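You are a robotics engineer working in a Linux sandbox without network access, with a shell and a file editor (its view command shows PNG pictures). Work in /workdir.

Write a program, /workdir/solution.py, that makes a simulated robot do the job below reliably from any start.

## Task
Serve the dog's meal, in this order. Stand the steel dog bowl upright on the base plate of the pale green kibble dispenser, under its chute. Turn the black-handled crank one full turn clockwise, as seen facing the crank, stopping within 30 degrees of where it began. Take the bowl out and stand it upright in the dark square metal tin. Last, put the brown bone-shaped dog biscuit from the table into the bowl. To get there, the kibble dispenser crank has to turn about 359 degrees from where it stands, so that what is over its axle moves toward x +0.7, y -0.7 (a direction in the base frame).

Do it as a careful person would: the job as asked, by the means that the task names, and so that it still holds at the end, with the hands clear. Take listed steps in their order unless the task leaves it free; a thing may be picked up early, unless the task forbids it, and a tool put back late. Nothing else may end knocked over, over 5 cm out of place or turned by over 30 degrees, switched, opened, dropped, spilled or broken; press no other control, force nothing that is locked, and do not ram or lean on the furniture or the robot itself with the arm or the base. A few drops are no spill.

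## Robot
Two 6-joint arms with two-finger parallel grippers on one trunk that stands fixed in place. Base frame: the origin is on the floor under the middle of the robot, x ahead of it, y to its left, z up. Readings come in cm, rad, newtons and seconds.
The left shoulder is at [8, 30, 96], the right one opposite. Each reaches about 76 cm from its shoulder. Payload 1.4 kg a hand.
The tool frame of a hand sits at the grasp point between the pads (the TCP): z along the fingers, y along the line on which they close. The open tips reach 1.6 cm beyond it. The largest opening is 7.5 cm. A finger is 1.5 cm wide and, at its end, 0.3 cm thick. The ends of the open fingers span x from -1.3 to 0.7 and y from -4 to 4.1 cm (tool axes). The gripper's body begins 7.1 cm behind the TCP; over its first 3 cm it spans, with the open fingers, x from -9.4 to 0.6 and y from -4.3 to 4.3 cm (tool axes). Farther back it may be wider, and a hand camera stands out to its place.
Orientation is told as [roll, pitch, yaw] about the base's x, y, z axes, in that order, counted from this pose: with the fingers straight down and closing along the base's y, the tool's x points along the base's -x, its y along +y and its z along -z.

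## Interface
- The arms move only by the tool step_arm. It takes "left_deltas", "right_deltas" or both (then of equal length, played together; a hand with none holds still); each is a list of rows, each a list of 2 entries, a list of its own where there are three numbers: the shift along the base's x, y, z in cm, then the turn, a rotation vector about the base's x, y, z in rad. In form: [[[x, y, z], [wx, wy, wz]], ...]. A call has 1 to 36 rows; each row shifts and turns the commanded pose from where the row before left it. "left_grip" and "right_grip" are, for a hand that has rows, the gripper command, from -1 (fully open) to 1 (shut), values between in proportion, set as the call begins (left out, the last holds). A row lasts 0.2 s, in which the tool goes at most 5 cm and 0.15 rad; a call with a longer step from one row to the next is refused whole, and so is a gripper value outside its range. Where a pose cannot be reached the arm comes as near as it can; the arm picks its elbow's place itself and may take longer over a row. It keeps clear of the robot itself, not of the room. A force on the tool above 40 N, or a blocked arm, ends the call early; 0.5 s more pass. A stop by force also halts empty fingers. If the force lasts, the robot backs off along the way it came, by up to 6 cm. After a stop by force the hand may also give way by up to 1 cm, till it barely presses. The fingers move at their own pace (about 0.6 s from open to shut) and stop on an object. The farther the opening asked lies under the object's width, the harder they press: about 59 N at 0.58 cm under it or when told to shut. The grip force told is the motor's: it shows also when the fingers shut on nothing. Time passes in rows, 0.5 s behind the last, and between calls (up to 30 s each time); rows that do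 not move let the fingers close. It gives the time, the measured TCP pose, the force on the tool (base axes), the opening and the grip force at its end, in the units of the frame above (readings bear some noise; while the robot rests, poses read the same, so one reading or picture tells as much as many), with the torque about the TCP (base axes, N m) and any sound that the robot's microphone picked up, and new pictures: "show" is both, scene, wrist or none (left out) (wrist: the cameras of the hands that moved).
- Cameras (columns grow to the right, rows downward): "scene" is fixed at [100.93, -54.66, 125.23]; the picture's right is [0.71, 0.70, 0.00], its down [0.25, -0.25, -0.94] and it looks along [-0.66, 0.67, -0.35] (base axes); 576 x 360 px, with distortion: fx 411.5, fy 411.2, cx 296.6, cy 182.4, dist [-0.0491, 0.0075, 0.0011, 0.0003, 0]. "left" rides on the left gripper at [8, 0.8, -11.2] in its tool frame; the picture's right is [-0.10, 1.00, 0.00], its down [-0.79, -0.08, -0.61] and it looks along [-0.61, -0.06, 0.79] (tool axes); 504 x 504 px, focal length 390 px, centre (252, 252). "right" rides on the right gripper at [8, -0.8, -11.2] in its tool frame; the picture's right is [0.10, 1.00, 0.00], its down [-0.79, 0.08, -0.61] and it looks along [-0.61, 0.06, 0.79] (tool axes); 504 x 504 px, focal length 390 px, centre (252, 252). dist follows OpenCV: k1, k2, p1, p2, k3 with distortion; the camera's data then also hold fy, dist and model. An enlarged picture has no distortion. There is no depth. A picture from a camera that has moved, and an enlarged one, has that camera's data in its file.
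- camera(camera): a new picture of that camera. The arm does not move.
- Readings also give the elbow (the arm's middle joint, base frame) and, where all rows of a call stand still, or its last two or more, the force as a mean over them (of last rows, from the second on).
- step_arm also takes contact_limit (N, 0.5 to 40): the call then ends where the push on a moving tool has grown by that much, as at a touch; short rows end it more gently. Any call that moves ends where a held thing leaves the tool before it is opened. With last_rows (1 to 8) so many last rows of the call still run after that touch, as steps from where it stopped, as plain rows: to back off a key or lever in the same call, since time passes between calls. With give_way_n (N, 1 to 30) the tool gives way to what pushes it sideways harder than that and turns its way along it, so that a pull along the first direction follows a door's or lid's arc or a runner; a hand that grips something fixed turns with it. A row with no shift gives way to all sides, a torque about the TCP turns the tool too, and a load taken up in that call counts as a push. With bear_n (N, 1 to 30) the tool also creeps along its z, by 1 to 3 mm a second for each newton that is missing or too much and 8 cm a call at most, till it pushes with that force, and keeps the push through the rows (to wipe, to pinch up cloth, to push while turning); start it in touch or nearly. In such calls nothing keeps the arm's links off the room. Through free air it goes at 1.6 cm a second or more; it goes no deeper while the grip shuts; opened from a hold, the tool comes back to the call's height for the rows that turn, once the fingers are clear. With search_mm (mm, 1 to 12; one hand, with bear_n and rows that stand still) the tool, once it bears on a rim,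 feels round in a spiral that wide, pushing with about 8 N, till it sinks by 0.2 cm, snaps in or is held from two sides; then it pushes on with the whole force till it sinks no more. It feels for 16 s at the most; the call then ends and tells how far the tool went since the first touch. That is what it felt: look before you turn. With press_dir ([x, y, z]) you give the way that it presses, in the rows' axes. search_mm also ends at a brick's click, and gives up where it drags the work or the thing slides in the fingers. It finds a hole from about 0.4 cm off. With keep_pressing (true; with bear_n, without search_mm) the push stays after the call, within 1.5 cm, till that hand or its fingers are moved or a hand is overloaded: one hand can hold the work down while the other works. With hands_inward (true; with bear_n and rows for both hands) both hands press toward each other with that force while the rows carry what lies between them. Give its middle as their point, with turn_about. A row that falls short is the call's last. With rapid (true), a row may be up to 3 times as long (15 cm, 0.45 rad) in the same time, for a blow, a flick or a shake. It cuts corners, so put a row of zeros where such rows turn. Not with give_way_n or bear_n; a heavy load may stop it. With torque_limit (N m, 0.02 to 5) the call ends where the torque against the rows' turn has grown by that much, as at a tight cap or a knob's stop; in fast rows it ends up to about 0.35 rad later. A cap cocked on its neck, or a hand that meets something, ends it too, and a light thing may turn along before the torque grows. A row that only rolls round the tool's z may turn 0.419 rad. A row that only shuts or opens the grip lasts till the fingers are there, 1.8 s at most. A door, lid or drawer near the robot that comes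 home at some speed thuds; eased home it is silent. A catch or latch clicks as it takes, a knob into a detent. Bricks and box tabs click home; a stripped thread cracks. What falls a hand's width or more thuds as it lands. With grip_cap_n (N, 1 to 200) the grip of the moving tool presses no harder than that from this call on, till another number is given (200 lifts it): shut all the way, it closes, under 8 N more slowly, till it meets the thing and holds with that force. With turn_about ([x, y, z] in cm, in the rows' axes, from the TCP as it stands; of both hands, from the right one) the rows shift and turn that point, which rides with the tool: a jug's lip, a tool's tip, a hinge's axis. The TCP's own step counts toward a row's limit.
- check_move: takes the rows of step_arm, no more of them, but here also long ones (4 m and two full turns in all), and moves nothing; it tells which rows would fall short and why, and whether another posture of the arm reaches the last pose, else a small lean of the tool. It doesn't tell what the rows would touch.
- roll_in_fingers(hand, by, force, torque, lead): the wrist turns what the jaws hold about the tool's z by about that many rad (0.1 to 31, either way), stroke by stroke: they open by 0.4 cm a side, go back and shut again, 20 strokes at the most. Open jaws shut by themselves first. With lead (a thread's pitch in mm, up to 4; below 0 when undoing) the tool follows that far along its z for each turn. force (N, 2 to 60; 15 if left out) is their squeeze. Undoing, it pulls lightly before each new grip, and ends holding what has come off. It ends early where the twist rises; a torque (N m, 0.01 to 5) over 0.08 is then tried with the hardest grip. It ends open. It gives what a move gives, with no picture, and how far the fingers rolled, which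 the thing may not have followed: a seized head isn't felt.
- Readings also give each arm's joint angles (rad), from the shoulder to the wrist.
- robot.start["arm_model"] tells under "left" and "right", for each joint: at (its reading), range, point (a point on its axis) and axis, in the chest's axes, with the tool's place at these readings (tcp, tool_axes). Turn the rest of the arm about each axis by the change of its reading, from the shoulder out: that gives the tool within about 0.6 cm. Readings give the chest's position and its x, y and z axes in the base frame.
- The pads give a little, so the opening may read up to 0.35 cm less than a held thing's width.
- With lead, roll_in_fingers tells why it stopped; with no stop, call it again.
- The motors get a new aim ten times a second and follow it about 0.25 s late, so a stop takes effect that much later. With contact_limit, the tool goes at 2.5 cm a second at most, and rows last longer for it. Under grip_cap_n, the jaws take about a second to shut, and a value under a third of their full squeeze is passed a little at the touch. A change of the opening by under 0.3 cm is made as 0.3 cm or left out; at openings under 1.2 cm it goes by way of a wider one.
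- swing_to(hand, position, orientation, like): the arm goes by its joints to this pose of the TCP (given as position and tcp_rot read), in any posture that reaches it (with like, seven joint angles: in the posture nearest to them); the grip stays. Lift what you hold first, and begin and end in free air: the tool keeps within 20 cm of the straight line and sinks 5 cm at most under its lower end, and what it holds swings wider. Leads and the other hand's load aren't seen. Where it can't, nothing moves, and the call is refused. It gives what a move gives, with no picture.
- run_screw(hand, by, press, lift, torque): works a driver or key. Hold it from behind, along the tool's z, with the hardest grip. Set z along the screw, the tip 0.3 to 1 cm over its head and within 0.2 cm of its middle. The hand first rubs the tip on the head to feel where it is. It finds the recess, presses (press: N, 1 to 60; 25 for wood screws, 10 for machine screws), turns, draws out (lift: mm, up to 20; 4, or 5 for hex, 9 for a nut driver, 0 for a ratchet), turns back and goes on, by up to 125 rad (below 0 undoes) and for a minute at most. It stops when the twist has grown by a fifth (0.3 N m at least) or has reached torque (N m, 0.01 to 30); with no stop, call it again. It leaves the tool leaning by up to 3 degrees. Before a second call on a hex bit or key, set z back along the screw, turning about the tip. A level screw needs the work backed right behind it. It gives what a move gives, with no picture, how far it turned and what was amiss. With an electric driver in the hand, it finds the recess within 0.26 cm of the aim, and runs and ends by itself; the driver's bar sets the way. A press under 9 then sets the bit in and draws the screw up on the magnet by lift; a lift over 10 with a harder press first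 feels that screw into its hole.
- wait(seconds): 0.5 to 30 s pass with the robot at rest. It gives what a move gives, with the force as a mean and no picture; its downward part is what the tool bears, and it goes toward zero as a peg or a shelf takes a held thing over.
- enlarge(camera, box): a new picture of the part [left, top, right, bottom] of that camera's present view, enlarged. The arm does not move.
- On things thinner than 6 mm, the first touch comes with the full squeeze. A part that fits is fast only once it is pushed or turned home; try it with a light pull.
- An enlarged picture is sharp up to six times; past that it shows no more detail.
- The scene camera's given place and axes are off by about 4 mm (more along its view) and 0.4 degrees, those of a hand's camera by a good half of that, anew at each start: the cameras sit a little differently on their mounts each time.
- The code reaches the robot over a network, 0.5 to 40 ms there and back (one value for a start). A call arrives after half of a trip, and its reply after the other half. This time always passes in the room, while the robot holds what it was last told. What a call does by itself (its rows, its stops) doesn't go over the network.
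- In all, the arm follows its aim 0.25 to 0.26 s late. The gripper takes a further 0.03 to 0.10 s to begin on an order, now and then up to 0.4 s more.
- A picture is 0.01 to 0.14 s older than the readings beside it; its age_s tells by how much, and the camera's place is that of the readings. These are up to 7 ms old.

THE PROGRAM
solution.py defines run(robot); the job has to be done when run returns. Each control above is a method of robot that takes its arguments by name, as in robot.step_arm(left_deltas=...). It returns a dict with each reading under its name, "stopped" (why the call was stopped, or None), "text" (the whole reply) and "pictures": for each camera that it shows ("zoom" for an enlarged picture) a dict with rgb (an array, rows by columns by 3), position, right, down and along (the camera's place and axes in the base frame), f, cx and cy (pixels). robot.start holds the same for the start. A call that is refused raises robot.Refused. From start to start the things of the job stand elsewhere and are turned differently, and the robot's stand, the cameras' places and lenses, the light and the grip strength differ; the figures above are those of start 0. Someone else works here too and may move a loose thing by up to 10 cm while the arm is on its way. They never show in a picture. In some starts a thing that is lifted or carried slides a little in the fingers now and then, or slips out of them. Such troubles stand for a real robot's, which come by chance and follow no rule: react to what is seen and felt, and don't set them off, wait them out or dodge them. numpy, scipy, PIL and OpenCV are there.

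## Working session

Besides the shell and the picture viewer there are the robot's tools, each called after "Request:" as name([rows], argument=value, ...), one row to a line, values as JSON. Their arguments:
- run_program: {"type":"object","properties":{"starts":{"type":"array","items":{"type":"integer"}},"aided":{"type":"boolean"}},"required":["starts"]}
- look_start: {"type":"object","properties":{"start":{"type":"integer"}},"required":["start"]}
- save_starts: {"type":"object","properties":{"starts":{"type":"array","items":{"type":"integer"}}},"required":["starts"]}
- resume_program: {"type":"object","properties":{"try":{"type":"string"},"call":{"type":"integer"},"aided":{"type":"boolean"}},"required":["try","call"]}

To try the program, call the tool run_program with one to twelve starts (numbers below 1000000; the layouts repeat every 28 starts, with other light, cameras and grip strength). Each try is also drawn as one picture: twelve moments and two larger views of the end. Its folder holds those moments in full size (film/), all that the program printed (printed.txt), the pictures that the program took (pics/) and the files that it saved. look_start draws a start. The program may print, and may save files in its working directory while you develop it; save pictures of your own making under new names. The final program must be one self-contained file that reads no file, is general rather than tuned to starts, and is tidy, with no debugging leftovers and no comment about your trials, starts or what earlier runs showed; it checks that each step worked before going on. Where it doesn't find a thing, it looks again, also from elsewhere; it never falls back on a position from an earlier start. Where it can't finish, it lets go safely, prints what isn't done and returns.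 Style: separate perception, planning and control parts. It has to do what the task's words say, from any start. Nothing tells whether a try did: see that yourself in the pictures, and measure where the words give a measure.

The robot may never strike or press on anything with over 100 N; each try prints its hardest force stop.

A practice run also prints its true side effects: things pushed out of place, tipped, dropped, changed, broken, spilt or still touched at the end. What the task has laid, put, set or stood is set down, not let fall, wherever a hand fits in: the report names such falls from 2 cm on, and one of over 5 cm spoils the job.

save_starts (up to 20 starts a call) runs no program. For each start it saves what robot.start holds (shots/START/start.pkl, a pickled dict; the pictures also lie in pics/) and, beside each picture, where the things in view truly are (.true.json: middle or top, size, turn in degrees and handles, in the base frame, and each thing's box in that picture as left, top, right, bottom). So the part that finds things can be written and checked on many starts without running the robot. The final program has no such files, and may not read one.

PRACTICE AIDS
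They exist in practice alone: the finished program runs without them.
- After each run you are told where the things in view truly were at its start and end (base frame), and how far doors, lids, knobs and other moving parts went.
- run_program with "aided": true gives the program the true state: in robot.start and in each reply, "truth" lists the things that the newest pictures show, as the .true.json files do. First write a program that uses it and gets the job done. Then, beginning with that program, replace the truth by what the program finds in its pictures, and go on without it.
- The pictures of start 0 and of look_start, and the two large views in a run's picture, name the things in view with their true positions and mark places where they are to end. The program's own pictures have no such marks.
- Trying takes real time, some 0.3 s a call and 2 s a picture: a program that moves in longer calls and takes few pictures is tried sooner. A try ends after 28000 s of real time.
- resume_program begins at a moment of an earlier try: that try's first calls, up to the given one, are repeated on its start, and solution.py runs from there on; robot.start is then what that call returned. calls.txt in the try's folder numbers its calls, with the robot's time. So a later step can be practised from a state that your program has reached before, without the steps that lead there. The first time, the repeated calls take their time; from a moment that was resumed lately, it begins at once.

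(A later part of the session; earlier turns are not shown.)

```bash
cd /workdir; cat src/p2b_world.py
```

```text
def finger_contour():
    """The edges of the fully open fingers that the hand's camera sees against the room, in the tool frame."""
    outer = np.array([(0.66, 4.08, 0.96), (0.66, 4.6, -1.29), (0.66, 5.63, -3.79)])
    inner = np.array([(-0.74, 3.75, 0.91), (-2.59, 3.75, -1.14), (-4.04, 3.75, -2.94)])
    return np.concatenate([edge_samples(line[:-1] * flip, line[1:] * flip, np.array([-0.3, 4, -2]) * flip, 0.3)
                           for flip in ((1, 1, 1), (1, -1, 1)) for line in (outer, inner)])


def bowl_contour(eye):
    """The bowl's rim, and as much of its floor's edge as shows over the rim, in the bowl's frame."""
    floor = BOWL_FLOOR.rim()
    at_rim = floor[:, 0] + (eye - floor[:, 0]) * BOWL_HEIGHT / max(eye[Z], BOWL_HEIGHT)
    return np.concatenate([BOWL.rim(), floor[np.hypot(at_rim[:, X], at_rim[:, Y]) < BOWL_RADIUS - 0.5]])


def tin_contour(eye):
    return TIN.rim()


class World:
    """What is known of the things on the table, and how pictures bring that up to date."""
    STANDING = np.array([20, 20, 0.05, deg(0.2), deg(0.2), 1.0])  # spread of a pose round its first guess
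    UNMOVED = np.array([0.4, 0.4, 0.1, deg(0.5), deg(0.5), 0.01])
    LEANING = np.array([20, 20, 1.0, deg(8), deg(8), 0.001])
    HELD = np.array([0.6, 0.6, 0.8, deg(5), deg(5), 0.001])

    def __init__(self, start):
        self.kinematics = {side: Kinematics(start, side) for side in SIDES}
        self.calibration = Calibration(self.kinematics)
        self.given_mount = {side: inverse(read_tool(start, side)) @ camera_pose(start["pictures"][side]) for side in SIDES}
        self.mount, self.mount_shifts = dict(self.given_mount), {side: [] for side in SIDES}
        self.lens = {side: Lens(start["pictures"][side]) for side in SIDES}
        for side in SIDES:
            self.lens[side].cover_hand(self.mount[side], FULL_OPENING)
        self.dispenser_found, self.crank_angle = False, 0.0
        self.tin = self.bowl = self.biscuit = None

    @property
    def dispenser(self):
        return self.calibration.dispenser() if self.dispenser_found else None

    crank = dispenser

    def hand(self, side, opening):
        return hand_balls(opening, place(self.mount[side]))

    def arm_balls(self, side, readings):
        arm = self.calibration.true_arm(side)
        joints = arm.joints(self.calibration.true_tool(side, read_tool(readings, side)))
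        return arm.balls(joints, self.hand(side, readings[side + "_width"]))

    def solids(self, *names):
        """The solids of those of the named things whose place is known."""
        crank = Solid(*(apply(CRANK_AXLE @ turn(Y, self.crank_angle) @ turn(X, np.pi / 2), rectangle(3.3, 1.2, z, (2, 0)))
                        for z in (-0.5, HANDLE_LENGTH)))
        parts = {"dispenser": (self.dispenser, DISPENSER + HOPPER), "crank": (self.dispenser, [crank]),
                 "tin": (self.tin, TIN_WALLS), "bowl": (self.bowl, [BOWL]), "biscuit": (self.biscuit, [BISCUIT]),
                 "bowl walls": (self.bowl, BOWL_WALLS)}
        return [solid.moved(parts[name][0]) for name in names if parts[name][0] is not None for solid in parts[name][1]]

    def marks(self, name):
        """Points that a picture should show for the thing to be fitted."""
        points = {"dispenser": np.vstack([PLATE.rim()[::4, 0], DISPENSER[2].rim()[::2, 0]]), "tin": TIN.rim()[::4, 0],
                  "bowl": BOWL.rim()[::3, 0], "biscuit": np.vstack([circle(4.0, BISCUIT_HEIGHT, corners=10), BISCUIT.top])}
        points["crank"] = np.vstack([points["dispenser"][::2], place(handle_root(np.arange(0, 6.2, 0.2)) @ shift(y=-4))])
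        return apply(getattr(self, name), points[name])

    def forget(self, name):
        if name in ("dispenser", "crank"):
            self.dispenser_found = False
            self.calibration.loosen_dispenser(30)
        else:
            setattr(self, name, None)

    def support_height(self, point):
        """The height of what a thing would stand on there: the plate, the tin's floor or the table."""
        for pose, half, height in ((self.dispenser, 12, PLATE_HEIGHT), (self.tin, TIN_HALF, TIN_FLOOR)):
            if pose is not None and np.abs(apply(inverse(pose), [point])[0, :2]).max() < half:
                return TABLE_HEIGHT + height
        return TABLE_HEIGHT

    # ---- cameras

    def view(self, picture, source, readings):
        """The picture with the robot masked out. A hand's picture also shows how the camera sits to the fingers."""
        view = View(picture, source)
        if source in SIDES:
            opening = readings[source + "_width"]
            if opening > FULL_OPENING - 0.1 and len(self.mount_shifts[source]) < 7:
                self.measure_mount(view)
            view.cover_hand(self.mount[source], opening)
            self.calibration.forget_play(source, self.read_of(view))
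        for side in SIDES:
            if side != source:
                view.cover_balls(self.camera(view), *self.arm_balls(side, readings))
        return view

    def measure_mount(self, view):
        side, contour = view.source, finger_contour()
        fit = Fit(view, lambda x: (shift(*x.T) @ self.given_mount[side], np.eye(4)), lambda *_: contour,
                  np.zeros(3), np.zeros(3), np.eye(3) * 0.5 ** 2, (5, 3, 2, 2))
        if fit.holds(30, 0.6):
            self.mount_shifts[side].append(fit.x)
            self.mount[side] = shift(*np.median(self.mount_shifts[side], 0)) @ self.given_mount[side]

    def camera(self, view, x=None):
        """Where the camera truly was."""
        if view.source == "scene":
            return nudged(view.read_pose, (self.calibration.x if x is None else x)[..., Calibration.SLOTS["scene"]])
        return self.calibration.true_tool(view.source, self.read_of(view), x) @ self.mount[view.source]

    def read_of(self, view):
        """The tool's pose as it was read when its camera took the picture."""
        return view.read_pose @ inverse(self.given_mount[view.source])

    def slack(self, view):
        """How far out of shape a thing may seem in this view."""
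        return 0.5 if view.source == "scene" else float(np.clip(45 * self.calibration.doubt(view.source), 0.3, 1.5))

    def reaches(self, view, pose, slack):
        """Shrinking search distances in grains, from what the slack comes to at that pose."""
        widest = 1.5 * slack / max(view.ROUGHNESS, np.linalg.norm(place(pose) - place(self.camera(view))) / view.focal)
        return np.geomspace(np.clip(widest, 6, 40), 3, 6).astype(int).tolist() + [3]

    # ---- the things

    def find_dispenser(self, view, hidden_by=("bowl",), track=False):
        """Fit the dispenser, near where it is believed to be or anywhere; this also calibrates the camera's arm."""
        belief, others = self.calibration, self.solids(*hidden_by)
        guesses = [self.dispenser] if self.dispenser_found else []
        if not track:
            for plate in search_rim(view, self.camera(view), PLATE, TABLE_HEIGHT, deg(np.arange(0, 90, 3)), self.slack(view)):
                turns = [wrap(heading(self.dispenser) - heading(plate)) / (np.pi / 2)] if self.dispenser_found else range(4)
                guesses += [plate @ turn(Z, np.round(k) * np.pi / 2) for k in turns]

        def contour(camera, pose):
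            eye, parts = apply(inverse(pose), [place(camera)])[0], []
            for solid in DISPENSER:
                part = solid.outline(eye)
                parts.append(part[~hidden(eye, part[:, 0], [s for s in DISPENSER + HOPPER if s is not solid])])
            samples = np.concatenate(parts)
            return samples[~hidden(place(camera), apply(pose, samples[:, 0]), others)]

        fits = []
        for guess in guesses:
            x, slot = belief.x.copy(), belief.SLOTS["dispenser"]
            x[slot] = *place(guess)[:2], belief.x[slot][2] + wrap(heading(guess) - belief.x[slot][2])
            fits.append(Fit(view, lambda x: (self.camera(view, x), belief.dispenser(x)), contour, x,
                            belief.x if self.dispenser_found else x, belief.covariance,
                            self.reaches(view, guess, self.slack(view) + 0.5)))
        fits = [fit for fit in fits if fit.holds(50 if self.dispenser_found else 110, 0.55)]
        if fits:
            belief.take(max(fits, key=lambda fit: fit.matched))
            belief.loosen_dispenser(0.5 if view.source == "scene" else 0.05)
            self.dispenser_found = True
        return bool(fits)

    def find_crank(self, view):
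        """Read the crank's angle from where its black handle shows; whole turns are kept as they were."""
        camera, angles, scores = self.camera(view), deg(np.arange(0, 360, 1.5)), []
        for pose in self.dispenser @ handle_root(angles):
            outline = HANDLE.outline(apply(inverse(pose), [place(camera)])[0])[:, 0]
            inner, outer = (view.project(camera, apply(pose, HANDLE.middle + size * (outline - HANDLE.middle)))
                            for size in (0.6, 1.3))
            free = sample(view.free, inner) * sample(view.free, outer)
            darker = np.tanh((sample(view.brightness, outer) - sample(view.brightness, inner)) / 0.6)
            scores.append((darker * free).sum() / max(free.sum(), 0.7 * len(free)))
        scores = np.array(scores)
        if scores.max() < 0.55:
            return False
        best = np.angle(np.exp(1j * angles[scores > 0.9 * scores.max()]).sum())
        self.crank_angle += wrap(best - self.crank_angle)
        return True

    def fit_thing(self, view, own_contour, guess, spread, hidden_by, slack):
        """Fit a loose thing's pose, and the calibration with it."""
        belief, others = self.calibration, self.solids(*hidden_by)
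        mean = np.r_[belief.x, np.zeros(6)]
        covariance = np.diag(np.r_[belief.x * 0, spread ** 2])
        covariance[:-6, :-6] = belief.covariance

        def contour(camera, pose):
            samples = own_contour(place(inverse(pose) @ camera))
            return samples[~hidden(place(camera), apply(pose, samples[:, 0]), others)]

        return Fit(view, lambda x: (self.camera(view, x), nudged(guess, x[..., -6:])), contour,
                   mean, mean, covariance, self.reaches(view, guess, slack))

    def find_tin(self, view, hidden_by=("dispenser", "bowl"), least=60):
        guesses = search_rim(view, self.camera(view), TIN, TABLE_HEIGHT, deg(np.arange(0, 90, 3)), self.slack(view), 3)
        fits = [self.fit_thing(view, tin_contour, guess, self.STANDING, hidden_by, self.slack(view) + 0.3)
                for guess in guesses + ([] if self.tin is None else [self.tin])]
        fits = [fit for fit in fits if fit.holds(least) and self.free_of_dispenser(fit.pose, 16)
                and self.share(view, fit, block(8, 8, 0, TIN_HEIGHT), (view.redness < 0.14) & (view.brightness < 5)) > 0.7
                and self.share(view, fit, block(11.5, 11.5, 0, TIN_HEIGHT), view.redness > 0.14) > 0.5]
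        if fits:
            self.tin = max(fits, key=lambda fit: fit.matched).pose
        return bool(fits)

    def free_of_dispenser(self, pose, half):
        return self.dispenser is None or np.abs(place(inverse(self.dispenser) @ pose)[:2]).max() > half

    @staticmethod
    def share(view, fit, solid, mask):
        """The share of the solid's top edge, placed as in the fit, that lies on the mask."""
        pixels = view.project(fit.camera, apply(fit.pose, solid.rim()[:, 0]))
        free = sample(view.free, pixels)
        return (sample(mask.astype(np.float32), pixels) * free).sum() / max(free.sum(), 10)

    def find_bowl(self, view):
        """Fit the bowl standing on the table, the plate or the tin; near its last place it may also lean on an edge."""
        guesses = search_rim(view, self.camera(view), BOWL, TABLE_HEIGHT + TIN_FLOOR, [0.0], self.slack(view) + 0.2, 3)
        guesses += [] if self.bowl is None else [self.bowl]
        guesses = [shift(*place(guess)[:2], self.support_height(place(guess))) for guess in guesses]

        def near(pose, distance):
            return self.bowl is not None and apart(pose, self.bowl) < distance

        def fitted(guess, spread):
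            return self.fit_thing(view, bowl_contour, guess, spread, ["dispenser"], self.slack(view) + 0.4)

        fits = [fitted(guess, self.STANDING) for guess in guesses]
        fits = [fit for fit in fits if fit.holds(32) or near(fit.pose, 3) and fit.holds(26, 0.5)]
        most = max([fit.matched for fit in fits], default=0)
        leaning = [fitted(guess, self.LEANING) for guess in guesses if near(guess, 12)]
        fits += [fit for fit in leaning if fit.holds(max(40, 1.2 * most)) and tilt(fit.pose) > deg(3)]
        if fits:
            self.take_bowl(max(fits, key=lambda fit: fit.matched))
        return bool(fits)

    def confirm_bowl(self, view):
        """Whether the bowl is still where it was, from as little as a short piece of its rim."""
        fit = self.fit_thing(view, bowl_contour, self.bowl, self.UNMOVED, ["dispenser"], 0.7)
        if fit.holds(12, 0.55):
            self.take_bowl(fit)
        return fit.holds(12, 0.55)

    def take_bowl(self, fit):
        self.calibration.take(fit)
        self.bowl = fit.pose

    def find_held_bowl(self, view, tool, grip):
        """The tool's pose in the frame of the bowl that it holds, starting from what it was; None if that is not seen."""
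        fit = self.fit_thing(view, bowl_contour, tool @ inverse(grip), self.HELD, [], 1.0)
        return inverse(fit.pose) @ self.calibration.true_tool(view.source, self.read_of(view), fit.x) \
            if fit.holds(15, 0.6) else None

    def find_biscuit(self, view):
        """Look for the biscuit wherever the bowl and the dispenser leave room for it."""
        camera, others = self.camera(view), self.solids("dispenser", "bowl", "tin")
        others = [solid for solid in others if solid.top[0, 2] > TABLE_HEIGHT + 2]

        def allowed(points):
            return ~hidden(place(camera), points, others)

        pose, score = search_bone(view, camera, TABLE_HEIGHT, allowed)
        if score < (0.73 if view.source == "scene" else 0.78):
            return False
        height = self.support_height(place(pose))
        self.biscuit = pose if height == TABLE_HEIGHT else search_bone(view, camera, height, allowed)[0]
        return True


def hidden(eye, points, solids):
    covered = np.zeros(eye.shape[:-1] + points.shape[-2:-1], bool)
    for solid in solids:
        covered |= solid.hides(eye, points)
    return covered


def read_tool(readings, side):
    pose = shift(*readings[side + "_position"])
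    pose[:3, :3] = Rotation.from_euler("xyz", readings[side + "_tcp_rot"]).as_matrix() @ np.diag([-1.0, 1.0, -1.0])
    return pose
```

```bash
cd /workdir; cat src/p3_planning.py src/p4_control.py
```

```text
# ======================================================================================================================
# Planning
# ======================================================================================================================

WALL_SLANT = np.arctan2(BOWL_RADIUS - BOWL_FOOT_RADIUS, BOWL_HEIGHT)
RIM_OPENING, RIM_APPROACH = 3.0, 6.0
FORK_OPENING, FORK_DEPTH, FORK_APPROACH, HANDLE_IN_FORK = 2.9, 3.2, 7.0, np.array([-0.8, 0, -0.3])
PINCH_OPENING, PINCH_APPROACH = 4.4, 7.0
BOWL_BALLS = np.vstack([np.c_[circle(BOWL_RADIUS - 0.3, BOWL_HEIGHT - 0.3, corners=24), np.full(24, 0.3)],
                        np.c_[circle(BOWL_FOOT_RADIUS - 0.2, 0.3, corners=24), np.full(24, 0.3)]])


def between(a, b, count):
    return a + np.linspace(0, 1, count)[:, None] * (b - a)


def route(start, goal, clearance, scale, margin):
    """The shortest way found through at most two waypoints that keeps the margin, or as much as its ends have.

    It works in any coordinates: clearance rates a stack of them, and scale turns their steps into about centimetres.
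    """
    def length(way):
        return np.linalg.norm(np.diff(way, axis=0) * scale, axis=1).sum()

    end_room = np.minimum(clearance(np.array([start, goal])), margin) - 0.05

    def is_clear(way):
        points = np.concatenate([between(a, b, int(length([a, b]) / 1.2) + 2) for a, b in zip(way, way[1:])])
        from_ends = np.linalg.norm((points[:, None] - [start, goal]) * scale, axis=-1)
        return np.all(clearance(points) >= np.minimum(margin, (end_room + 0.1 * from_ends).min(1)))

    if is_clear([start, goal]):
        return [start, goal]
    random = np.random.default_rng(0)
    for spread, count in itertools.product((3, 7, 14), (1, 2)):
        shares = np.sort(random.uniform(size=(300, count, 1)), 1)
        waypoints = start + shares * (goal - start) + random.normal(size=(300, count, len(start))) * spread / scale
        waypoints = waypoints[(clearance(waypoints) >= margin).all(1)]
        for way in sorted(([start, *middle, goal] for middle in waypoints), key=length)[:60]:
            if is_clear(way):
                return way
    return None


def rim_grip(bearing, lean, flip, depth=1.7):
    """Tool pose in the bowl's frame for a pinch on the wall, the fingers leaning along the rim."""
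    on_wall = turn(Z, bearing) @ shift(BOWL_RADIUS - 0.05, 0, BOWL_HEIGHT) @ turn(Y, WALL_SLANT) @ shift(z=-depth)
    centred = shift(1.05 + 1.9 * lean)  # the fingers widen to one side; the middle of what touches faces the bowl's axis
    return on_wall @ turn(Z, flip * np.pi / 2) @ STRAIGHT_DOWN @ centred @ turn(Y, lean)


def fork(angle, flip, lean):
    """Tool pose in the dispenser's frame with the handle loosely between the fingers, one ahead of it and one behind."""
    return handle_root(angle) @ shift(y=-FORK_DEPTH) @ turn(X, -lean) @ turn(Y, angle + flip * np.pi) \
        @ turn(X, -np.pi / 2) @ shift(*-HANDLE_IN_FORK)


def pinch(yaw, lean):
    """Tool pose with the fingertips standing on the origin; they close across the direction of the yaw."""
    return shift(z=np.abs(np.sin(lean))) @ turn(Z, yaw) @ STRAIGHT_DOWN @ turn(Y, lean) @ shift(0.3, 0, -FINGERTIP)


def raised(pose, height):
    return shift(z=height) @ pose


def upright(coordinates):
    """A level pose from x, y, z and heading."""
    x, y, z, angle = np.moveaxis(coordinates, -1, 0)
    return shift(x, y, z) @ turn(Z, angle)


class Planner:
    """Finds reachable, collision-free poses and ways for one arm in the room as it is known now."""
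    EVERYTHING = ("dispenser", "crank", "tin", "bowl", "biscuit")
    JOINT_SCALE = np.array([45.0, 40.0, 30.0, 22.0, 16.0, 10.0])

    def __init__(self, world, side, readings):
        self.world, self.side, self.arm = world, side, world.calibration.true_arm(side)
        self.now = self.arm.joints(world.calibration.true_tool(side, read_tool(readings, side)))
        self.other_arm = world.arm_balls(other_side(side), readings)

    def obstacles(self, things=EVERYTHING):
        return self.world.solids(*things) + ([UNSEEN_DISPENSER] if self.world.dispenser is None else [])

    def clearance(self, joints, solids, opening=FULL_OPENING, floor=TABLE_HEIGHT, with_other_arm=True):
        """Least distance of the arm from the solids, the table and the robot; negative where a joint would run out."""
        middles, radii = self.arm.balls(joints, self.world.hand(self.side, opening))
        distance = np.minimum(middles[..., 2] - floor, ROOM_HALF_WIDTH - np.abs(middles[..., 1]))
        for solid in solids + [SHELF]:
            distance = np.minimum(distance, solid.distance(middles))
        upper_arm = self.arm.base + np.linspace(0, 0.6, 4)[:, None] * (middles[..., :1, :] - self.arm.base)
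        own = np.linalg.norm(middles[..., 5:, None, :] - upper_arm[..., None, :, :], axis=-1).min(-1) - 5.5
        distance[..., 5:] = np.minimum(distance[..., 5:], own)
        if with_other_arm:
            apart = cdist(middles.reshape(-1, 3), self.other_arm[0]) - self.other_arm[1] - 2
            distance = np.minimum(distance, apart.min(1).reshape(distance.shape))
        return np.minimum((distance - radii).min(-1), 60 * self.arm.leeway(joints))

    def room_at(self, tools, solids, opening, **options):
        """Clearance at each tool pose of a stack."""
        joints = self.arm.joints(tools)
        room = np.full(joints.shape[:-1], -9.0)
        reached = self.arm.leeway(joints) > 0
        if reached.any():
            room[reached] = self.clearance(joints[reached], solids, opening, **options)
        return room

    def effort(self, tools):
        return np.linalg.norm((self.arm.joints(tools) - self.now) * self.JOINT_SCALE, axis=-1)

    def free_way(self, tool, opening=FULL_OPENING, things=EVERYTHING):
        """Legs of tool poses that lead there by the joints, or None."""
        solids = self.obstacles(things)
        way = route(self.now, self.arm.joints(tool), lambda joints: self.clearance(joints, solids, opening, CRUISE_FLOOR),
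                    self.JOINT_SCALE, 3.0)
        return way and [self.arm.tool(between(a, b, 30)) for a, b in zip(way, way[1:])]

    def rest_pose(self):
        outward = np.sign(self.arm.base[1])
        return shift(27, self.arm.base[1] + 4 * outward, 100) @ turn(Z, 0.19 * outward) @ turn(Y, -deg(12)) @ STRAIGHT_DOWN

    def lookouts(self, points, hidden_by, distances, off_vertical, avoid=(), aims=None):
        """Tool poses from which the camera sees the most of the points, best first, each with what it sees."""
        aims = points.mean(0)[None] if aims is None else aims
        aim, bearing, slant, roll, distance = combinations(
            range(len(aims)), deg([-50, -25, 0, 25, 50]), deg(off_vertical), deg([-80, -40, 0, 40, 80]), distances)
        aim = aims[aim]
        bearing = bearing + np.arctan2(aim[:, 1] - self.arm.base[1], aim[:, 0] - self.arm.base[0])
        cameras = shift(*aim.T) @ turn(Z, bearing) @ turn(Y, -slant) @ STRAIGHT_DOWN @ turn(Z, roll + np.pi / 2) \
            @ shift(z=-distance) @ turn(X, -deg(17))
        tools = cameras @ inverse(self.world.mount[self.side])
        usable = self.room_at(tools, self.obstacles(), FULL_OPENING, floor=CRUISE_FLOOR) > 3.5
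        for earlier in avoid:
            usable &= np.linalg.norm(place(cameras) - place(earlier @ self.world.mount[self.side]), axis=1) > 8
        if not usable.any():
            return []
        tools, cameras, lens = tools[usable], cameras[usable], self.world.lens[self.side]
        sight = np.linalg.norm(points - place(cameras)[:, None], axis=-1)
        seen = (sample(lens.free, lens.project(cameras, points)) > 0.99) & (sight < 1.4 * max(distances))
        seen &= ~hidden(place(cameras), points, self.world.solids(*hidden_by) + [SHELF])
        merit = seen.sum(1) / max(seen.sum(1).max(), 1) - self.effort(tools) / 400 - distance[usable] / 300
        return [(tools[i], seen[i]) for i in np.argsort(-merit)[:8] if seen[i].any()]

    def rim_grips(self, bowl, lean, flip, with_other_arm=False):
        """For each lean and flip, the ease of a pinch at each bearing round a bowl standing there; -inf if impossible."""
        bearings = deg(np.arange(0, 360, 7.5))
        tools = bowl @ rim_grip(bearings[None], lean[:, None], flip[:, None])
        solids = self.world.solids("dispenser", "crank", "tin", "biscuit")
        room = np.minimum(self.room_at(tools, solids, RIM_OPENING, with_other_arm=with_other_arm),
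                          self.room_at(raised(tools, RIM_APPROACH), solids, RIM_OPENING, with_other_arm=with_other_arm))
        leeway = np.minimum(*(self.arm.leeway(self.arm.joints(raised(tools, height))) for height in (0, RIM_APPROACH)))
        return bearings, np.where(room > 0.5, np.minimum(room, 2.0) / 2 + np.minimum(leeway, 0.35) / 0.35, -np.inf)

    def bowl_transfer(self, bowl, goal):
        """The easiest pinch that serves at both places: its cost, lean, flip and the two bearings; or None."""
        lean, flip = combinations(deg(np.arange(-60, 11, 5)), [-1, 1])
        bearings, at_start = self.rim_grips(bowl, lean, flip)
        _, at_goal = self.rim_grips(goal, lean, flip)
        swing = np.abs(wrap(bearings[:, None] - bearings))
        cost = 0.5 * swing + np.abs(lean + deg(20))[:, None, None] / deg(25) - at_start[:, :, None] - at_goal[:, None, :]
        cost[:, swing > deg(100)] = np.inf
        i, j, k = np.unravel_index(np.argmin(cost), cost.shape)
        return (cost[i, j, k], lean[i], flip[i], bearings[j], bearings[k]) if np.isfinite(cost[i, j, k]) else None

    def carry_way(self, bowl, goal, tool_in_bowl):
        """Level poses of the held bowl, a short move apart, that bring it from one pose to another; or None."""
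        solids = self.world.solids("dispenser", "crank", "tin", "biscuit")

        def clearance(coordinates):
            bowls = upright(coordinates)
            middles = apply(bowls, BOWL_BALLS[:, :3])
            room = np.min([middles[..., 2] - TABLE_HEIGHT] + [solid.distance(middles) for solid in solids + [SHELF]], 0)
            return np.minimum((room - BOWL_BALLS[:, 3]).min(-1), self.room_at(bowls @ tool_in_bowl, solids, 1.0))

        start = np.r_[place(bowl), heading(bowl)]
        end = np.r_[place(goal), start[3] + wrap(heading(goal) - start[3])]
        scale = np.array([1, 1, 2, 12])
        way = route(start, end, clearance, scale, 1.8)
        if way is None:
            return None
        legs = [between(a, b, int(np.linalg.norm((b - a) * scale) / 7) + 2)[1:] for a, b in zip(way, way[1:])]
        return upright(np.concatenate(legs))

    def crank_stroke(self, remaining):
        """The fork that takes the crank farthest of the remaining way: how far, with which flip and lean; or None."""
        lean, flip = combinations(deg([8, 0, 16, 24]), [0, 1])
        wanted = remaining if remaining < deg(200) else np.pi
        travel = np.r_[-deg(5), np.linspace(0, wanted, 19), wanted + deg(12)]
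        tools = self.world.dispenser @ fork(self.world.crank_angle + travel, flip[:, None], lean[:, None])
        solids = self.world.solids("dispenser", "tin", "bowl")
        withdrawn = self.world.dispenser @ shift(y=-FORK_APPROACH) @ inverse(self.world.dispenser) @ tools
        fits = self.room_at(tools, solids, FORK_OPENING, with_other_arm=False) > 1.0
        fits &= self.arm.leeway(self.arm.joints(tools)) > deg(6)
        ends = self.room_at(withdrawn, solids, FULL_OPENING, with_other_arm=False) > 1.0
        usable = np.cumprod(fits, 1)[:, 2:] * ends[:, 1:-1] * ends[:, 1:2]
        lengths = (usable * travel[1:-1]).max(1)
        best = np.argmax(lengths - np.abs(lean - deg(8)))
        return (lengths[best], flip[best], lean[best]) if lengths[best] > 0 else None

    def best_pinch(self, spot, yaws, leans, things, lean_wanted=0.0):
        """The pinch on a spot that has room and reach with the least lean: its tool pose and its lean; or None."""
        yaw, lean = combinations(yaws, leans)
        tools, solids = spot @ pinch(yaw, lean), self.world.solids(*things)
        options = dict(floor=TABLE_HEIGHT - 3, with_other_arm=False)
        room = np.min([self.room_at(raised(tools, share * PINCH_APPROACH), solids, PINCH_OPENING, **options)
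                       for share in (0, 0.5, 1)], 0)
        leeway = np.minimum(*(self.arm.leeway(self.arm.joints(raised(tools, height))) for height in (0, PINCH_APPROACH)))
        merit = np.minimum(room, 2.0) / 2 + np.minimum(leeway, 0.3) / 0.3 - np.abs(lean - lean_wanted) / deg(25) \
            - self.effort(tools) / 100
        best = np.argmax(np.where(room > 0.2, merit, -np.inf))
        return (tools[best], lean[best]) if room[best] > 0.2 else None

# ======================================================================================================================
# Control
# ======================================================================================================================


class Setback(Exception):
    """A step did not go as planned; it may be tried again after a fresh look."""


def in_rows(step):
    """A step cut into equal, gentle rows."""
    count = int(max(np.linalg.norm(step[:3]) / 1.5, np.linalg.norm(step[3:]) / 0.13)) + 1
    return [step / count] * count


class Link:
    """The robot, with its latest readings."""

    def __init__(self, robot):
        self.robot, self.readings = robot, dict(robot.start)

    def call(self, name, **arguments):
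        try:
            reply = getattr(self.robot, name)(**arguments)
        except self.robot.Refused as refusal:
            raise Setback(f"the robot refused {name}: {refusal}") from refusal
        self.readings.update(reply)
        return reply


class Arm:
    """Moves one arm through true tool poses, allowing for the errors that the calibration has found."""
    ROW_TIME, ROWS_PER_CALL = 0.2, 36
    CRANK_STEP, MOST_LEAD = deg(13), 6.0

    def __init__(self, link, world, side):
        self.link, self.world, self.side = link, world, side

    @property
    def tool(self):
        return self.world.calibration.true_tool(self.side, read_tool(self.link.readings, self.side))

    @property
    def opening(self):
        return self.link.readings[self.side + "_width"]

    def planner(self):
        return Planner(self.world, self.side, self.link.readings)

    def as_read(self, tools):
        """What the motors read when the tool truly has these poses."""
        return self.world.kinematics[self.side].tool(self.world.calibration.read_joints(self.side, tools))

    def play(self, steps, **options):
        """Send rows of (shift, turn). Returns why the robot stopped early, or None."""
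        for first in range(0, len(steps), self.ROWS_PER_CALL):
            rows = [[list(map(float, step[:3])), list(map(float, step[3:]))] for step in steps[first:first + self.ROWS_PER_CALL]]
            stopped = self.link.call("step_arm", **{self.side + "_deltas": rows}, **options)["stopped"]
            if stopped:
                return stopped
        return None

    def rows(self, tools, speed):
        """Rows that lead from the present reading through the poses, starting and ending gently."""
        poses = [read_tool(self.link.readings, self.side), *self.as_read(tools)]
        steps = np.array([difference(a, b) for a, b in zip(poses, poses[1:])])
        times = np.maximum(np.linalg.norm(steps[:, :3], axis=1) / speed,
                           np.linalg.norm(steps[:, 3:], axis=1) / min(0.62, speed / 22)) + 1e-6
        clock = np.r_[0, np.cumsum(times)]
        count = int(np.ceil(clock[-1] / self.ROW_TIME))
        pace = np.array([0.3, 0.7] + [1.0] * (count - 2) + [0.7, 0.3] if count > 2 else [1.0] * count)
        marks = np.r_[0, np.cumsum(pace)] / pace.sum() * clock[-1]
        index = np.clip(np.searchsorted(clock, marks) - 1, 0, len(steps) - 1)
        stations = [nudged(poses[i], steps[i] * (mark - clock[i]) / times[i]) for i, mark in zip(index, marks)]
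        return [difference(a, b) for a, b in zip(stations, stations[1:])]

    def follow(self, tools, speed, **options):
        stopped = self.play(self.rows(tools, speed), **options)
        if stopped:
            raise Setback(f"the {self.side} arm was stopped: {stopped}")

    def move(self, tool, speed=8.0, **options):
        self.follow(tool[None], speed, **options)

    def settle(self, tool, within=0.2, tries=2):
        """Take up what friction and sag have left of a move."""
        for _ in range(tries):
            left = difference(self.tool, tool)
            if np.linalg.norm(left[:3]) < within and np.linalg.norm(left[3:]) < deg(1):
                return
            self.move(tool, 4.0)

    def travel(self, tool, opening=FULL_OPENING, things=Planner.EVERYTHING, speed=20.0):
        """Go there by a planned way; False if there is none."""
        legs = self.planner().free_way(tool, opening, things)
        for leg in legs or []:
            self.follow(leg, speed)
        return bool(legs)

    def lower(self, tool, beyond=0.0, speed=4.0):
        """Go down to a pose and that much beyond, so as to rest on what is there. Returns how far short it stays."""
        self.move(raised(tool, 1.5), 2 * speed)
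        if place(self.tool)[2] - place(tool)[2] < 2.6:
            self.settle(raised(tool, 1.5))
            self.move(raised(tool, -beyond), speed)
        return place(self.tool)[2] - place(tool)[2]

    def push_round(self, axle, forks, angle, end):
        """Push a crank's handle on to the end angle, and return the angle reached; forks(angle) is the tool's pose.

        The arm is soft, so its command runs ahead along the tangent by as much as the last step fell short.
        """
        command, lead, stalls = self.tool, 0.0, 0
        for _ in range(60):
            aim = min(angle + self.CRANK_STEP, end)
            tangent = (axle @ turn(Y, aim))[:3, :3] @ (0, 0, -1)
            wanted = shift(*lead * tangent) @ forks(aim)
            if self.play(in_rows(difference(self.as_read(command), self.as_read(wanted)))):
                command = self.tool
                break
            command, handle = wanted, apply(inverse(axle) @ self.tool, [HANDLE_IN_FORK])[0]
            gain = wrap(np.arctan2(-handle[2], handle[0]) - angle)
            angle += gain
            lead = np.clip((place(command) - place(self.tool)) @ tangent, 0, self.MOST_LEAD)
            stalls = stalls + 1 if lead == self.MOST_LEAD and gain < deg(1) else 0
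            if angle > end - deg(4) or stalls > 3:
                break
        self.play(in_rows(difference(self.as_read(command), self.as_read(self.tool))))
        return angle

    def set_fingers(self, opening, force=200):
        self.play([np.zeros(6)] * 2, **{self.side + "_grip": float(1 - 2 * opening / FULL_OPENING)}, grip_cap_n=force)
        for _ in range(4):
            before = self.opening
            self.play([np.zeros(6)])
            if abs(self.opening - before) < 0.05:
                return

    def look(self):
        picture = self.link.call("camera", camera=self.side)["pictures"][self.side]
        return self.world.view(picture, self.side, self.link.readings)
```

```bash
cd /workdir; cat src/p5_job.py; cat dev/devtail.py
```

```text
# ======================================================================================================================
# The job
# ======================================================================================================================


class Scout:
    """Moves the hands' cameras about to find the things and to calibrate the arms."""
    # For each thing: what may hide it, and the distances and angles off the vertical from which to look at it.
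    VIEWS = {"dispenser": (["dispenser"], [30, 38, 46], [40, 55, 70]),
             "crank": (["dispenser"], [26, 32], [70, 80, 90]),
             "tin": (["dispenser", "bowl"], [30, 36, 44], [15, 30, 45, 55]),
             "bowl": (["dispenser", "crank"], [22, 28, 36], [15, 30, 45, 60]),
             "biscuit": (["dispenser", "bowl", "tin"], [22, 28, 34], [5, 20, 35, 50])}

    def __init__(self, link, world):
        self.link, self.world = link, world
        self.arms = {side: Arm(link, world, side) for side in SIDES}
        self.calibrated = set()

    def park(self, side):
        arm = self.arms[side]
        rest = arm.planner().rest_pose()
        if np.linalg.norm(difference(arm.tool, rest)[:3]) > 3 and not arm.travel(rest):
            raise Setback(f"the {side} arm has no free way to its resting place")

    def use(self, side):
        """That arm, calibrated on the dispenser, with the other arm out of its way."""
        self.park(other_side(side))
        arm = self.arms[side]
        if side not in self.calibrated:
            self.locate(arm, "dispenser")
            self.locate(arm, "dispenser", avoid=[arm.tool])
            self.calibrated.add(side)
        return arm

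    def read(self, view, name=None):
        """Whether the picture shows the named thing. Things that are still missing are looked for as well."""
        world = self.world
        settled = world.dispenser is not None and name not in ("dispenser", "crank") and view.source in self.calibrated
        found = {"dispenser": world.find_dispenser(view, track=settled)}
        found["crank"] = name == "crank" and found["dispenser"] and world.find_crank(view)
        for thing, find in (("bowl", world.find_bowl), ("tin", world.find_tin), ("biscuit", world.find_biscuit)):
            if thing == name or getattr(world, thing) is None:
                found[thing] = find(view)
        return found.get(name, False)

    def glance(self, name=None):
        picture = self.link.call("camera", camera="scene")["pictures"]["scene"]
        return self.read(self.world.view(picture, "scene", self.link.readings), name)

    def locate(self, arm, name, avoid=()):
        """Bring a thing's pose up to date from a picture aimed at it, and return that picture."""
        avoid, misses = list(avoid), 0
        for _ in range(7):
            if getattr(self.world, name) is None:
                self.search(arm, name)
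                avoid, misses = [], 0
            expected = getattr(self.world, name)
            lookouts = arm.planner().lookouts(self.world.marks(name), *self.VIEWS[name], avoid)
            if not any(arm.travel(tool) for tool, _ in lookouts):
                raise Setback(f"the {arm.side} hand cannot get a view of the {name}")
            view = arm.look()
            if self.read(view, name):
                if apart(getattr(self.world, name), expected) < 5:
                    return view
            else:
                avoid.append(arm.tool)
                misses += 1
                if misses == 2:
                    self.world.forget(name)
        raise Setback(f"the {name} could not be made out")

    def search(self, first_arm, name):
        """Look over the table, each picture showing the most of what has not been seen, until the thing turns up."""
        if self.glance(name):
            return
        x, y = combinations(np.arange(20, 85, 6.0), np.arange(-38, 47, 6.0))
        spots = np.c_[x, y, np.full(len(x), TABLE_HEIGHT + 2)]
        aims = np.c_[(*combinations([28.0, 45, 62], [-22.0, -2, 15, 32]), np.full(12, TABLE_HEIGHT))]
        for side in sorted(SIDES, key=lambda side: side != first_arm.side):
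            arm, unseen, visited = self.arms[side], np.ones(len(spots), bool), []
            self.park(other_side(side))
            for _ in range(6):
                lookouts = arm.planner().lookouts(spots[unseen], self.VIEWS[name][0], [36, 46], [15, 35, 55], visited, aims)
                seen = next((seen for tool, seen in lookouts if arm.travel(tool)), None)
                if seen is None:
                    break
                if self.read(arm.look(), name):
                    self.park(other_side(first_arm.side))
                    return
                visited.append(arm.tool)
                unseen[np.flatnonzero(unseen)[seen]] = False
                unseen |= unseen.sum() < 15
        raise Setback(f"the {name} is nowhere to be seen")


class Job:
    """The four steps. Each looks, returns True if it sees its work done, and else does one piece of that work."""
    ROUNDS = 5
    CARRY_GAP = 2.8
    CRANK_TOLERANCE, FORK_PLAY = deg(12), deg(9)

    def __init__(self, robot):
        self.link, self.world = Link(robot), World(robot.start)
        self.scout = Scout(self.link, self.world)
        self.crank_goal = self.bowl_home = None

    def run(self):
        steps = [("stand the bowl under the chute", self.bowl_under_chute),
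                 ("turn the crank one full turn", self.turn_crank),
                 ("stand the bowl in the tin", self.bowl_into_tin),
                 ("put the biscuit into the bowl", self.biscuit_into_bowl)]
        self.scout.glance()
        while steps and self.finish(steps[0][1]):
            steps.pop(0)
        for side in SIDES:
            try:
                self.scout.park(side)
            except Setback as setback:
                print(f"Setback: {setback}.")
        print("Not done: " + "; ".join(text for text, _ in steps) + "." if steps else "The meal is served.")

    def finish(self, step):
        for _ in range(self.ROUNDS):
            try:
                if step():
                    return True
            except Setback as setback:
                print(f"Setback: {setback}.")
        return False

    # ---- the bowl

    def bowl_under_chute(self):
        return self.bring_bowl("dispenser", UNDER_CHUTE, 1.2)

    def bowl_into_tin(self):
        return self.bring_bowl("tin", shift(z=TIN_FLOOR), 2.2)

    def bring_bowl(self, target, seat, tolerance):
        world, scout = self.world, self.scout
        for name in (target, "bowl"):
            if getattr(world, name) is None:
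                scout.locate(scout.use("left"), name)
        side, goal = self.bowl_leg(getattr(world, target) @ seat)
        arm = scout.use(side)
        scout.locate(arm, target)
        scout.locate(arm, "bowl")
        goal = getattr(world, target) @ seat
        if apart(world.bowl, goal) < tolerance:
            return True
        side, goal = self.bowl_leg(goal, side)
        if side == arm.side:
            self.move_bowl(arm, goal)
        return False

    def bowl_leg(self, goal, in_use=None):
        """Which arm should move the bowl next, and where to: the goal, or a place where the other arm can take over."""
        goal, planners = shift(*place(goal)), {side: self.scout.arms[side].planner() for side in SIDES}
        plans = {side: planners[side].bowl_transfer(self.world.bowl, goal) for side in SIDES}
        costs = {side: plan[0] - 3 * (side == in_use) - 0.5 * (side == "left") for side, plan in plans.items() if plan}
        if costs:
            return min(costs, key=costs.get), goal
        raise Setback("neither arm can take the bowl there")

    def move_bowl(self, arm, goal):
        world = self.world
        _, lean, flip, bearing, goal_bearing = arm.planner().bowl_transfer(world.bowl, goal)
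        grip = rim_grip(bearing, lean, flip)
        goal = goal @ turn(Z, goal_bearing - bearing)
        arm.set_fingers(FULL_OPENING)
        if not arm.travel(raised(world.bowl @ grip, RIM_APPROACH), RIM_OPENING):
            raise Setback("there is no free way to the bowl")
        arm.settle(raised(world.bowl @ grip, RIM_APPROACH), 0.4)
        arm.set_fingers(RIM_OPENING)
        if not world.confirm_bowl(arm.look()):
            arm.set_fingers(FULL_OPENING)
            raise Setback("the bowl is no longer where it was")
        try:
            arm.settle(raised(world.bowl @ grip, RIM_APPROACH), 0.4)
            if arm.lower(world.bowl @ grip) > 1.2:
                raise Setback("the fingers came down on something")
            arm.settle(world.bowl @ grip)
            arm.set_fingers(0)
            self.check_hold(arm, "bowl", 0.15, 1.3)
            self.carry_bowl(arm, goal, grip)
        finally:
            self.let_go(arm, RIM_OPENING, RIM_APPROACH)

    def carry_bowl(self, arm, goal, grip):
        world, start = self.world, self.world.bowl
        walls = [TABLE_HEIGHT + PLATE_HEIGHT] + [TABLE_HEIGHT + TIN_HEIGHT for end in (start, goal)
                                                 if world.tin is not None and apart(end, world.tin) < 16]
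        height = max(walls) + self.CARRY_GAP
        above_start, above_goal = (upright(np.r_[place(end)[:2], height, heading(end)]) for end in (start, goal))
        arm.move(above_start @ grip, 5.0)
        grip = self.check_bowl_in_hand(arm, grip)
        arm.settle(above_start @ grip, 0.4)
        stations = arm.planner().carry_way(above_start, above_goal, grip)
        if stations is None:
            raise Setback("there is no free way for the bowl")
        for station in stations:
            opening, world.bowl = arm.opening, shift(*place(station)[:2], TABLE_HEIGHT)
            arm.move(station @ grip, 8.0)
            print('   lag', difference(station @ grip, arm.tool)[:3], arm.opening)
            if abs(arm.opening - opening) > 0.1:
                grip = self.check_bowl_in_hand(arm, grip)
        arm.settle(above_goal @ grip)
        grip = self.check_bowl_in_hand(arm, grip)
        arm.lower(goal @ grip, 0.7, 3.0)
        world.bowl = shift(*place(goal))

    def check_bowl_in_hand(self, arm, grip):
        """The tool's pose in the bowl's frame as the hand's camera shows it now."""
        self.check_hold(arm, "bowl", 0.15, 1.3)
        seen = self.world.find_held_bowl(arm.look(), arm.tool, grip)
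        return grip if seen is None else seen

    @staticmethod
    def check_hold(arm, name, least, most):
        if not least < arm.opening < most:
            raise Setback(f"the {name} is not in the fingers")

    @staticmethod
    def let_go(arm, opening, rise):
        arm.set_fingers(opening)
        arm.move(raised(arm.tool, rise), 6.0)
        arm.set_fingers(FULL_OPENING)

    # ---- the crank

    def turn_crank(self):
        world, scout = self.world, self.scout
        arm = scout.use("right")
        view = scout.locate(arm, "crank")
        if self.crank_goal is None:
            self.crank_goal = world.crank_angle + 2 * np.pi
        remaining = self.crank_goal - world.crank_angle
        if remaining < self.CRANK_TOLERANCE:
            return True
        if not world.find_bowl(view):
            scout.locate(arm, "bowl")
        stroke = arm.planner().crank_stroke(remaining)
        if stroke is None:
            raise Setback("the crank is out of reach")
        self.crank_stroke(arm, *stroke)
        return False

    def crank_stroke(self, arm, length, flip, lean):
        world = self.world
        dispenser, end = world.dispenser, world.crank_angle + length

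        def forks(angle, back=0.0):
            return dispenser @ shift(y=-back) @ fork(angle, flip, lean)

        if not arm.travel(forks(world.crank_angle, FORK_APPROACH)):
            raise Setback("there is no free way to the crank")
        arm.settle(forks(world.crank_angle, FORK_APPROACH), 0.4)
        expected = world.crank_angle
        if not world.find_crank(arm.look()) or abs(world.crank_angle - expected) > deg(20):
            raise Setback("the crank's handle is not where it was")
        try:
            arm.move(forks(world.crank_angle), 6.0)
            arm.settle(forks(world.crank_angle))
            arm.set_fingers(FORK_OPENING)
            world.crank_angle = arm.push_round(dispenser @ CRANK_AXLE, forks, world.crank_angle, end + self.FORK_PLAY) \
                - self.FORK_PLAY
        finally:
            arm.set_fingers(FULL_OPENING)
            arm.move(shift(*-FORK_APPROACH * dispenser[:3, Y]) @ arm.tool, 8.0)
            world.calibration.loosen_dispenser(0.3)

    # ---- the biscuit

    def biscuit_into_bowl(self):
        world, scout = self.world, self.scout
        arm = scout.use("left")
        scout.locate(arm, "bowl")
        if getattr(self, "placed", False):
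            return True
        scout.locate(arm, "biscuit")
        pick = arm.planner().best_pinch(world.biscuit, [0, np.pi], deg(np.arange(-40, 31, 10)),
                                        ("dispenser", "crank", "tin", "bowl"))
        if pick is None:
            raise Setback("the biscuit is out of reach")
        tool, lean = pick
        grip = inverse(world.biscuit) @ tool
        if not arm.travel(raised(tool, PINCH_APPROACH)):
            raise Setback("there is no free way to the biscuit")
        arm.settle(raised(tool, PINCH_APPROACH), 0.4)
        expected = world.biscuit
        if not world.find_biscuit(arm.look()) or apart(world.biscuit, expected) > 2:
            raise Setback("the biscuit is no longer where it was")
        tool = world.biscuit @ turn(Z, np.pi * np.round((heading(expected) - heading(world.biscuit)) / np.pi)) @ grip
        arm.set_fingers(PINCH_OPENING)
        try:
            arm.lower(tool, 0.2, 3.0)
            arm.look()
            arm.set_fingers(0, 6)
            self.check_hold(arm, "biscuit", 0.6, 3.0)
            arm.move(raised(tool, PINCH_APPROACH), 6.0)
            self.check_hold(arm, "biscuit", 0.6, 3.0)
            arm.look()
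            world.biscuit = None
            drop = arm.planner().best_pinch(raised(world.bowl, 1.3), deg(np.arange(0, 360, 15)), deg(np.arange(-50, 21, 10)),
                                            ("dispenser", "crank", "tin", "bowl walls"), lean)
            if drop is None or not arm.travel(raised(drop[0], PINCH_APPROACH), 1.5, speed=12.0):
                raise Setback("there is no free way to the bowl")
            self.check_hold(arm, "biscuit", 0.6, 3.0)
            arm.look()
            arm.lower(drop[0], 0.0, 3.0)
            self.placed = True
        finally:
            self.let_go(arm, 3.0, PINCH_APPROACH)
        return False


def run(robot):
    Job(robot).run()


import pickle as _pk, time as _time
np.set_printoptions(precision=2,suppress=True,linewidth=200)
def tdict(l): return {t['name']+('_top' if 'top' in t else ''):t for t in l}
_T={}; _N=[0]; _LOG=[]; _CUR={}
_call=Link.call
def _c(self,name,**k):
    if not _T and self.robot.start.get('truth'): _T.update(tdict(self.robot.start['truth']))
    r=_call(self,name,**k); _N[0]+=1; _CUR['link']=self
    _T.update(tdict(r.get('truth') or []))
    if r.get('stopped'): print(f'  [{_N[0]}] STOP',r['stopped'])
    for l in r['text'].split('\n'):
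        if 'sound' in l or 'hear' in l: print(f'  [{_N[0]}]',l[:150])
    return r
Link.call=_c
def _tp(k):
    if k=='dispenser':
        if 'kibble dispenser crank' not in _T or 'kibble dispenser stand_top' not in _T: return None
        a=np.array(_T['kibble dispenser crank']['axis'],float); a/=np.linalg.norm(a); o=np.array(_T['kibble dispenser stand_top']['top'])+3*a
        return shift(o[0],o[1],75)@turn(Z,np.arctan2(a[1],a[0])-np.pi/2)
    t=_T.get({'bowl':'dog food bowl','tin':'brownie tray','biscuit':'dog biscuit'}[k])
    return t and shift(*t['centre'][:2],t['foot_top_z'][0])@turn(Z,deg(t['yaw']))
def _desc(w,k):
    if k=='crank': return f"{np.degrees(w.crank_angle):.0f} true {_T.get('kibble dispenser crank',{}).get('now')}"
    p=getattr(w,k); t=_tp(k); s=f'{place(p).round(1)} {np.degrees(heading(p)):.0f}'
    if t is not None:
        per={'dispenser':2*np.pi,'tin':np.pi/2,'biscuit':np.pi,'bowl':1e-6}[k]
        s+=f' err {(place(p)-place(t)).round(1)} {np.degrees(wrap(heading(p)-heading(t),per)):.0f}'
    return s
_view=World.view
def _v(self,picture,source,readings):
    _LOG.append(dict(n=_N[0],source=source,picture=picture,readings={k:v for k,v in readings.items() if k not in('pictures','text')},truth=dict(_T),
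        state=_pk.dumps({k:v for k,v in self.__dict__.items() if k not in('lens','kinematics','calibration')}),cal=(self.calibration.x.copy(),self.calibration.covariance.copy(),dict(self.calibration.last_seen_from))))
    return _view(self,picture,source,readings)
World.view=_v
def _wrapf(n):
    f=getattr(World,n)
    def g(self,view,*a,**k):
        r=f(self,view,*a,**k); t=n.split('_')[-1]
        if n=='find_held_bowl':
            b=_T.get('dog food bowl',{}); p=a[0]@inverse(a[1] if r is None else r)
            print(f'  [{_N[0]}] held', 'NOT SEEN' if r is None else f'shift {difference(a[0]@inverse(a[1]),p)[:3]}',f'centre {apply(p,[(0,0,2.8)])[0]} tilt {np.degrees(tilt(p)):.0f} true',b.get('centre'),b.get('tilt')); return r
        if r is False and t!=_CUR.get('name') and n.startswith('find') and t!='crank': return r
        if not(n=='find_dispenser' and k.get('track')): print(f'  [{_N[0]}] {view.source} {n}',_desc(self,t) if r is True or r is np.True_ else r if r is not False else '-')
        return r
    setattr(World,n,g)
for _n in [n for n in dir(World) if n.startswith(('find_','confirm_'))]: _wrapf(_n)
def _trace(cls,n,fmt=None):
    f=getattr(cls,n)
    def g(self,*a,**k):
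        r=f(self,*a,**k)
        print(f'[{_N[0]}] {n}',fmt(self,r,*a) if fmt else r); return r
    setattr(cls,n,g)
_trace(Arm,'lower',lambda s,r,t,*a:f'{s.side} short {r:.2f} off {difference(t,s.tool)[:3]} F {s.link.readings[s.side+"_force"]}')
_trace(Arm,'set_fingers',lambda s,r,*a:f'{a} -> {s.opening}')
_trace(Arm,'push_round',lambda s,r,*a:f'{np.degrees(a[2]):.0f} -> {np.degrees(a[3]):.0f}: {np.degrees(r):.0f}')
_trace(Planner,'bowl_transfer',lambda s,r,*a:f'{s.side} '+(f'{r[0]:.1f} lean {np.degrees(r[1]):.0f} flip {r[2]} {np.degrees(r[3:])}' if r else '-'))
_trace(Planner,'crank_stroke',lambda s,r,*a:r and f'{np.degrees(r[0]):.0f} flip {r[1]} lean {np.degrees(r[2]):.0f}')
_trace(Planner,'best_pinch',lambda s,r,*a:r and f'lean {np.degrees(r[1]):.0f}')
_read=Scout.read
def _r(self,view,name=None):
    _CUR['name']=name; return _read(self,view,name)
Scout.read=_r
_run=run
def run(robot):
    t=_time.process_time()
    try: _run(robot)
    finally:
        _pk.dump((_LOG,{k:v for k,v in robot.start.items()}),open('log.pkl','wb')); print('cpu',round(_time.process_time()-t))
```

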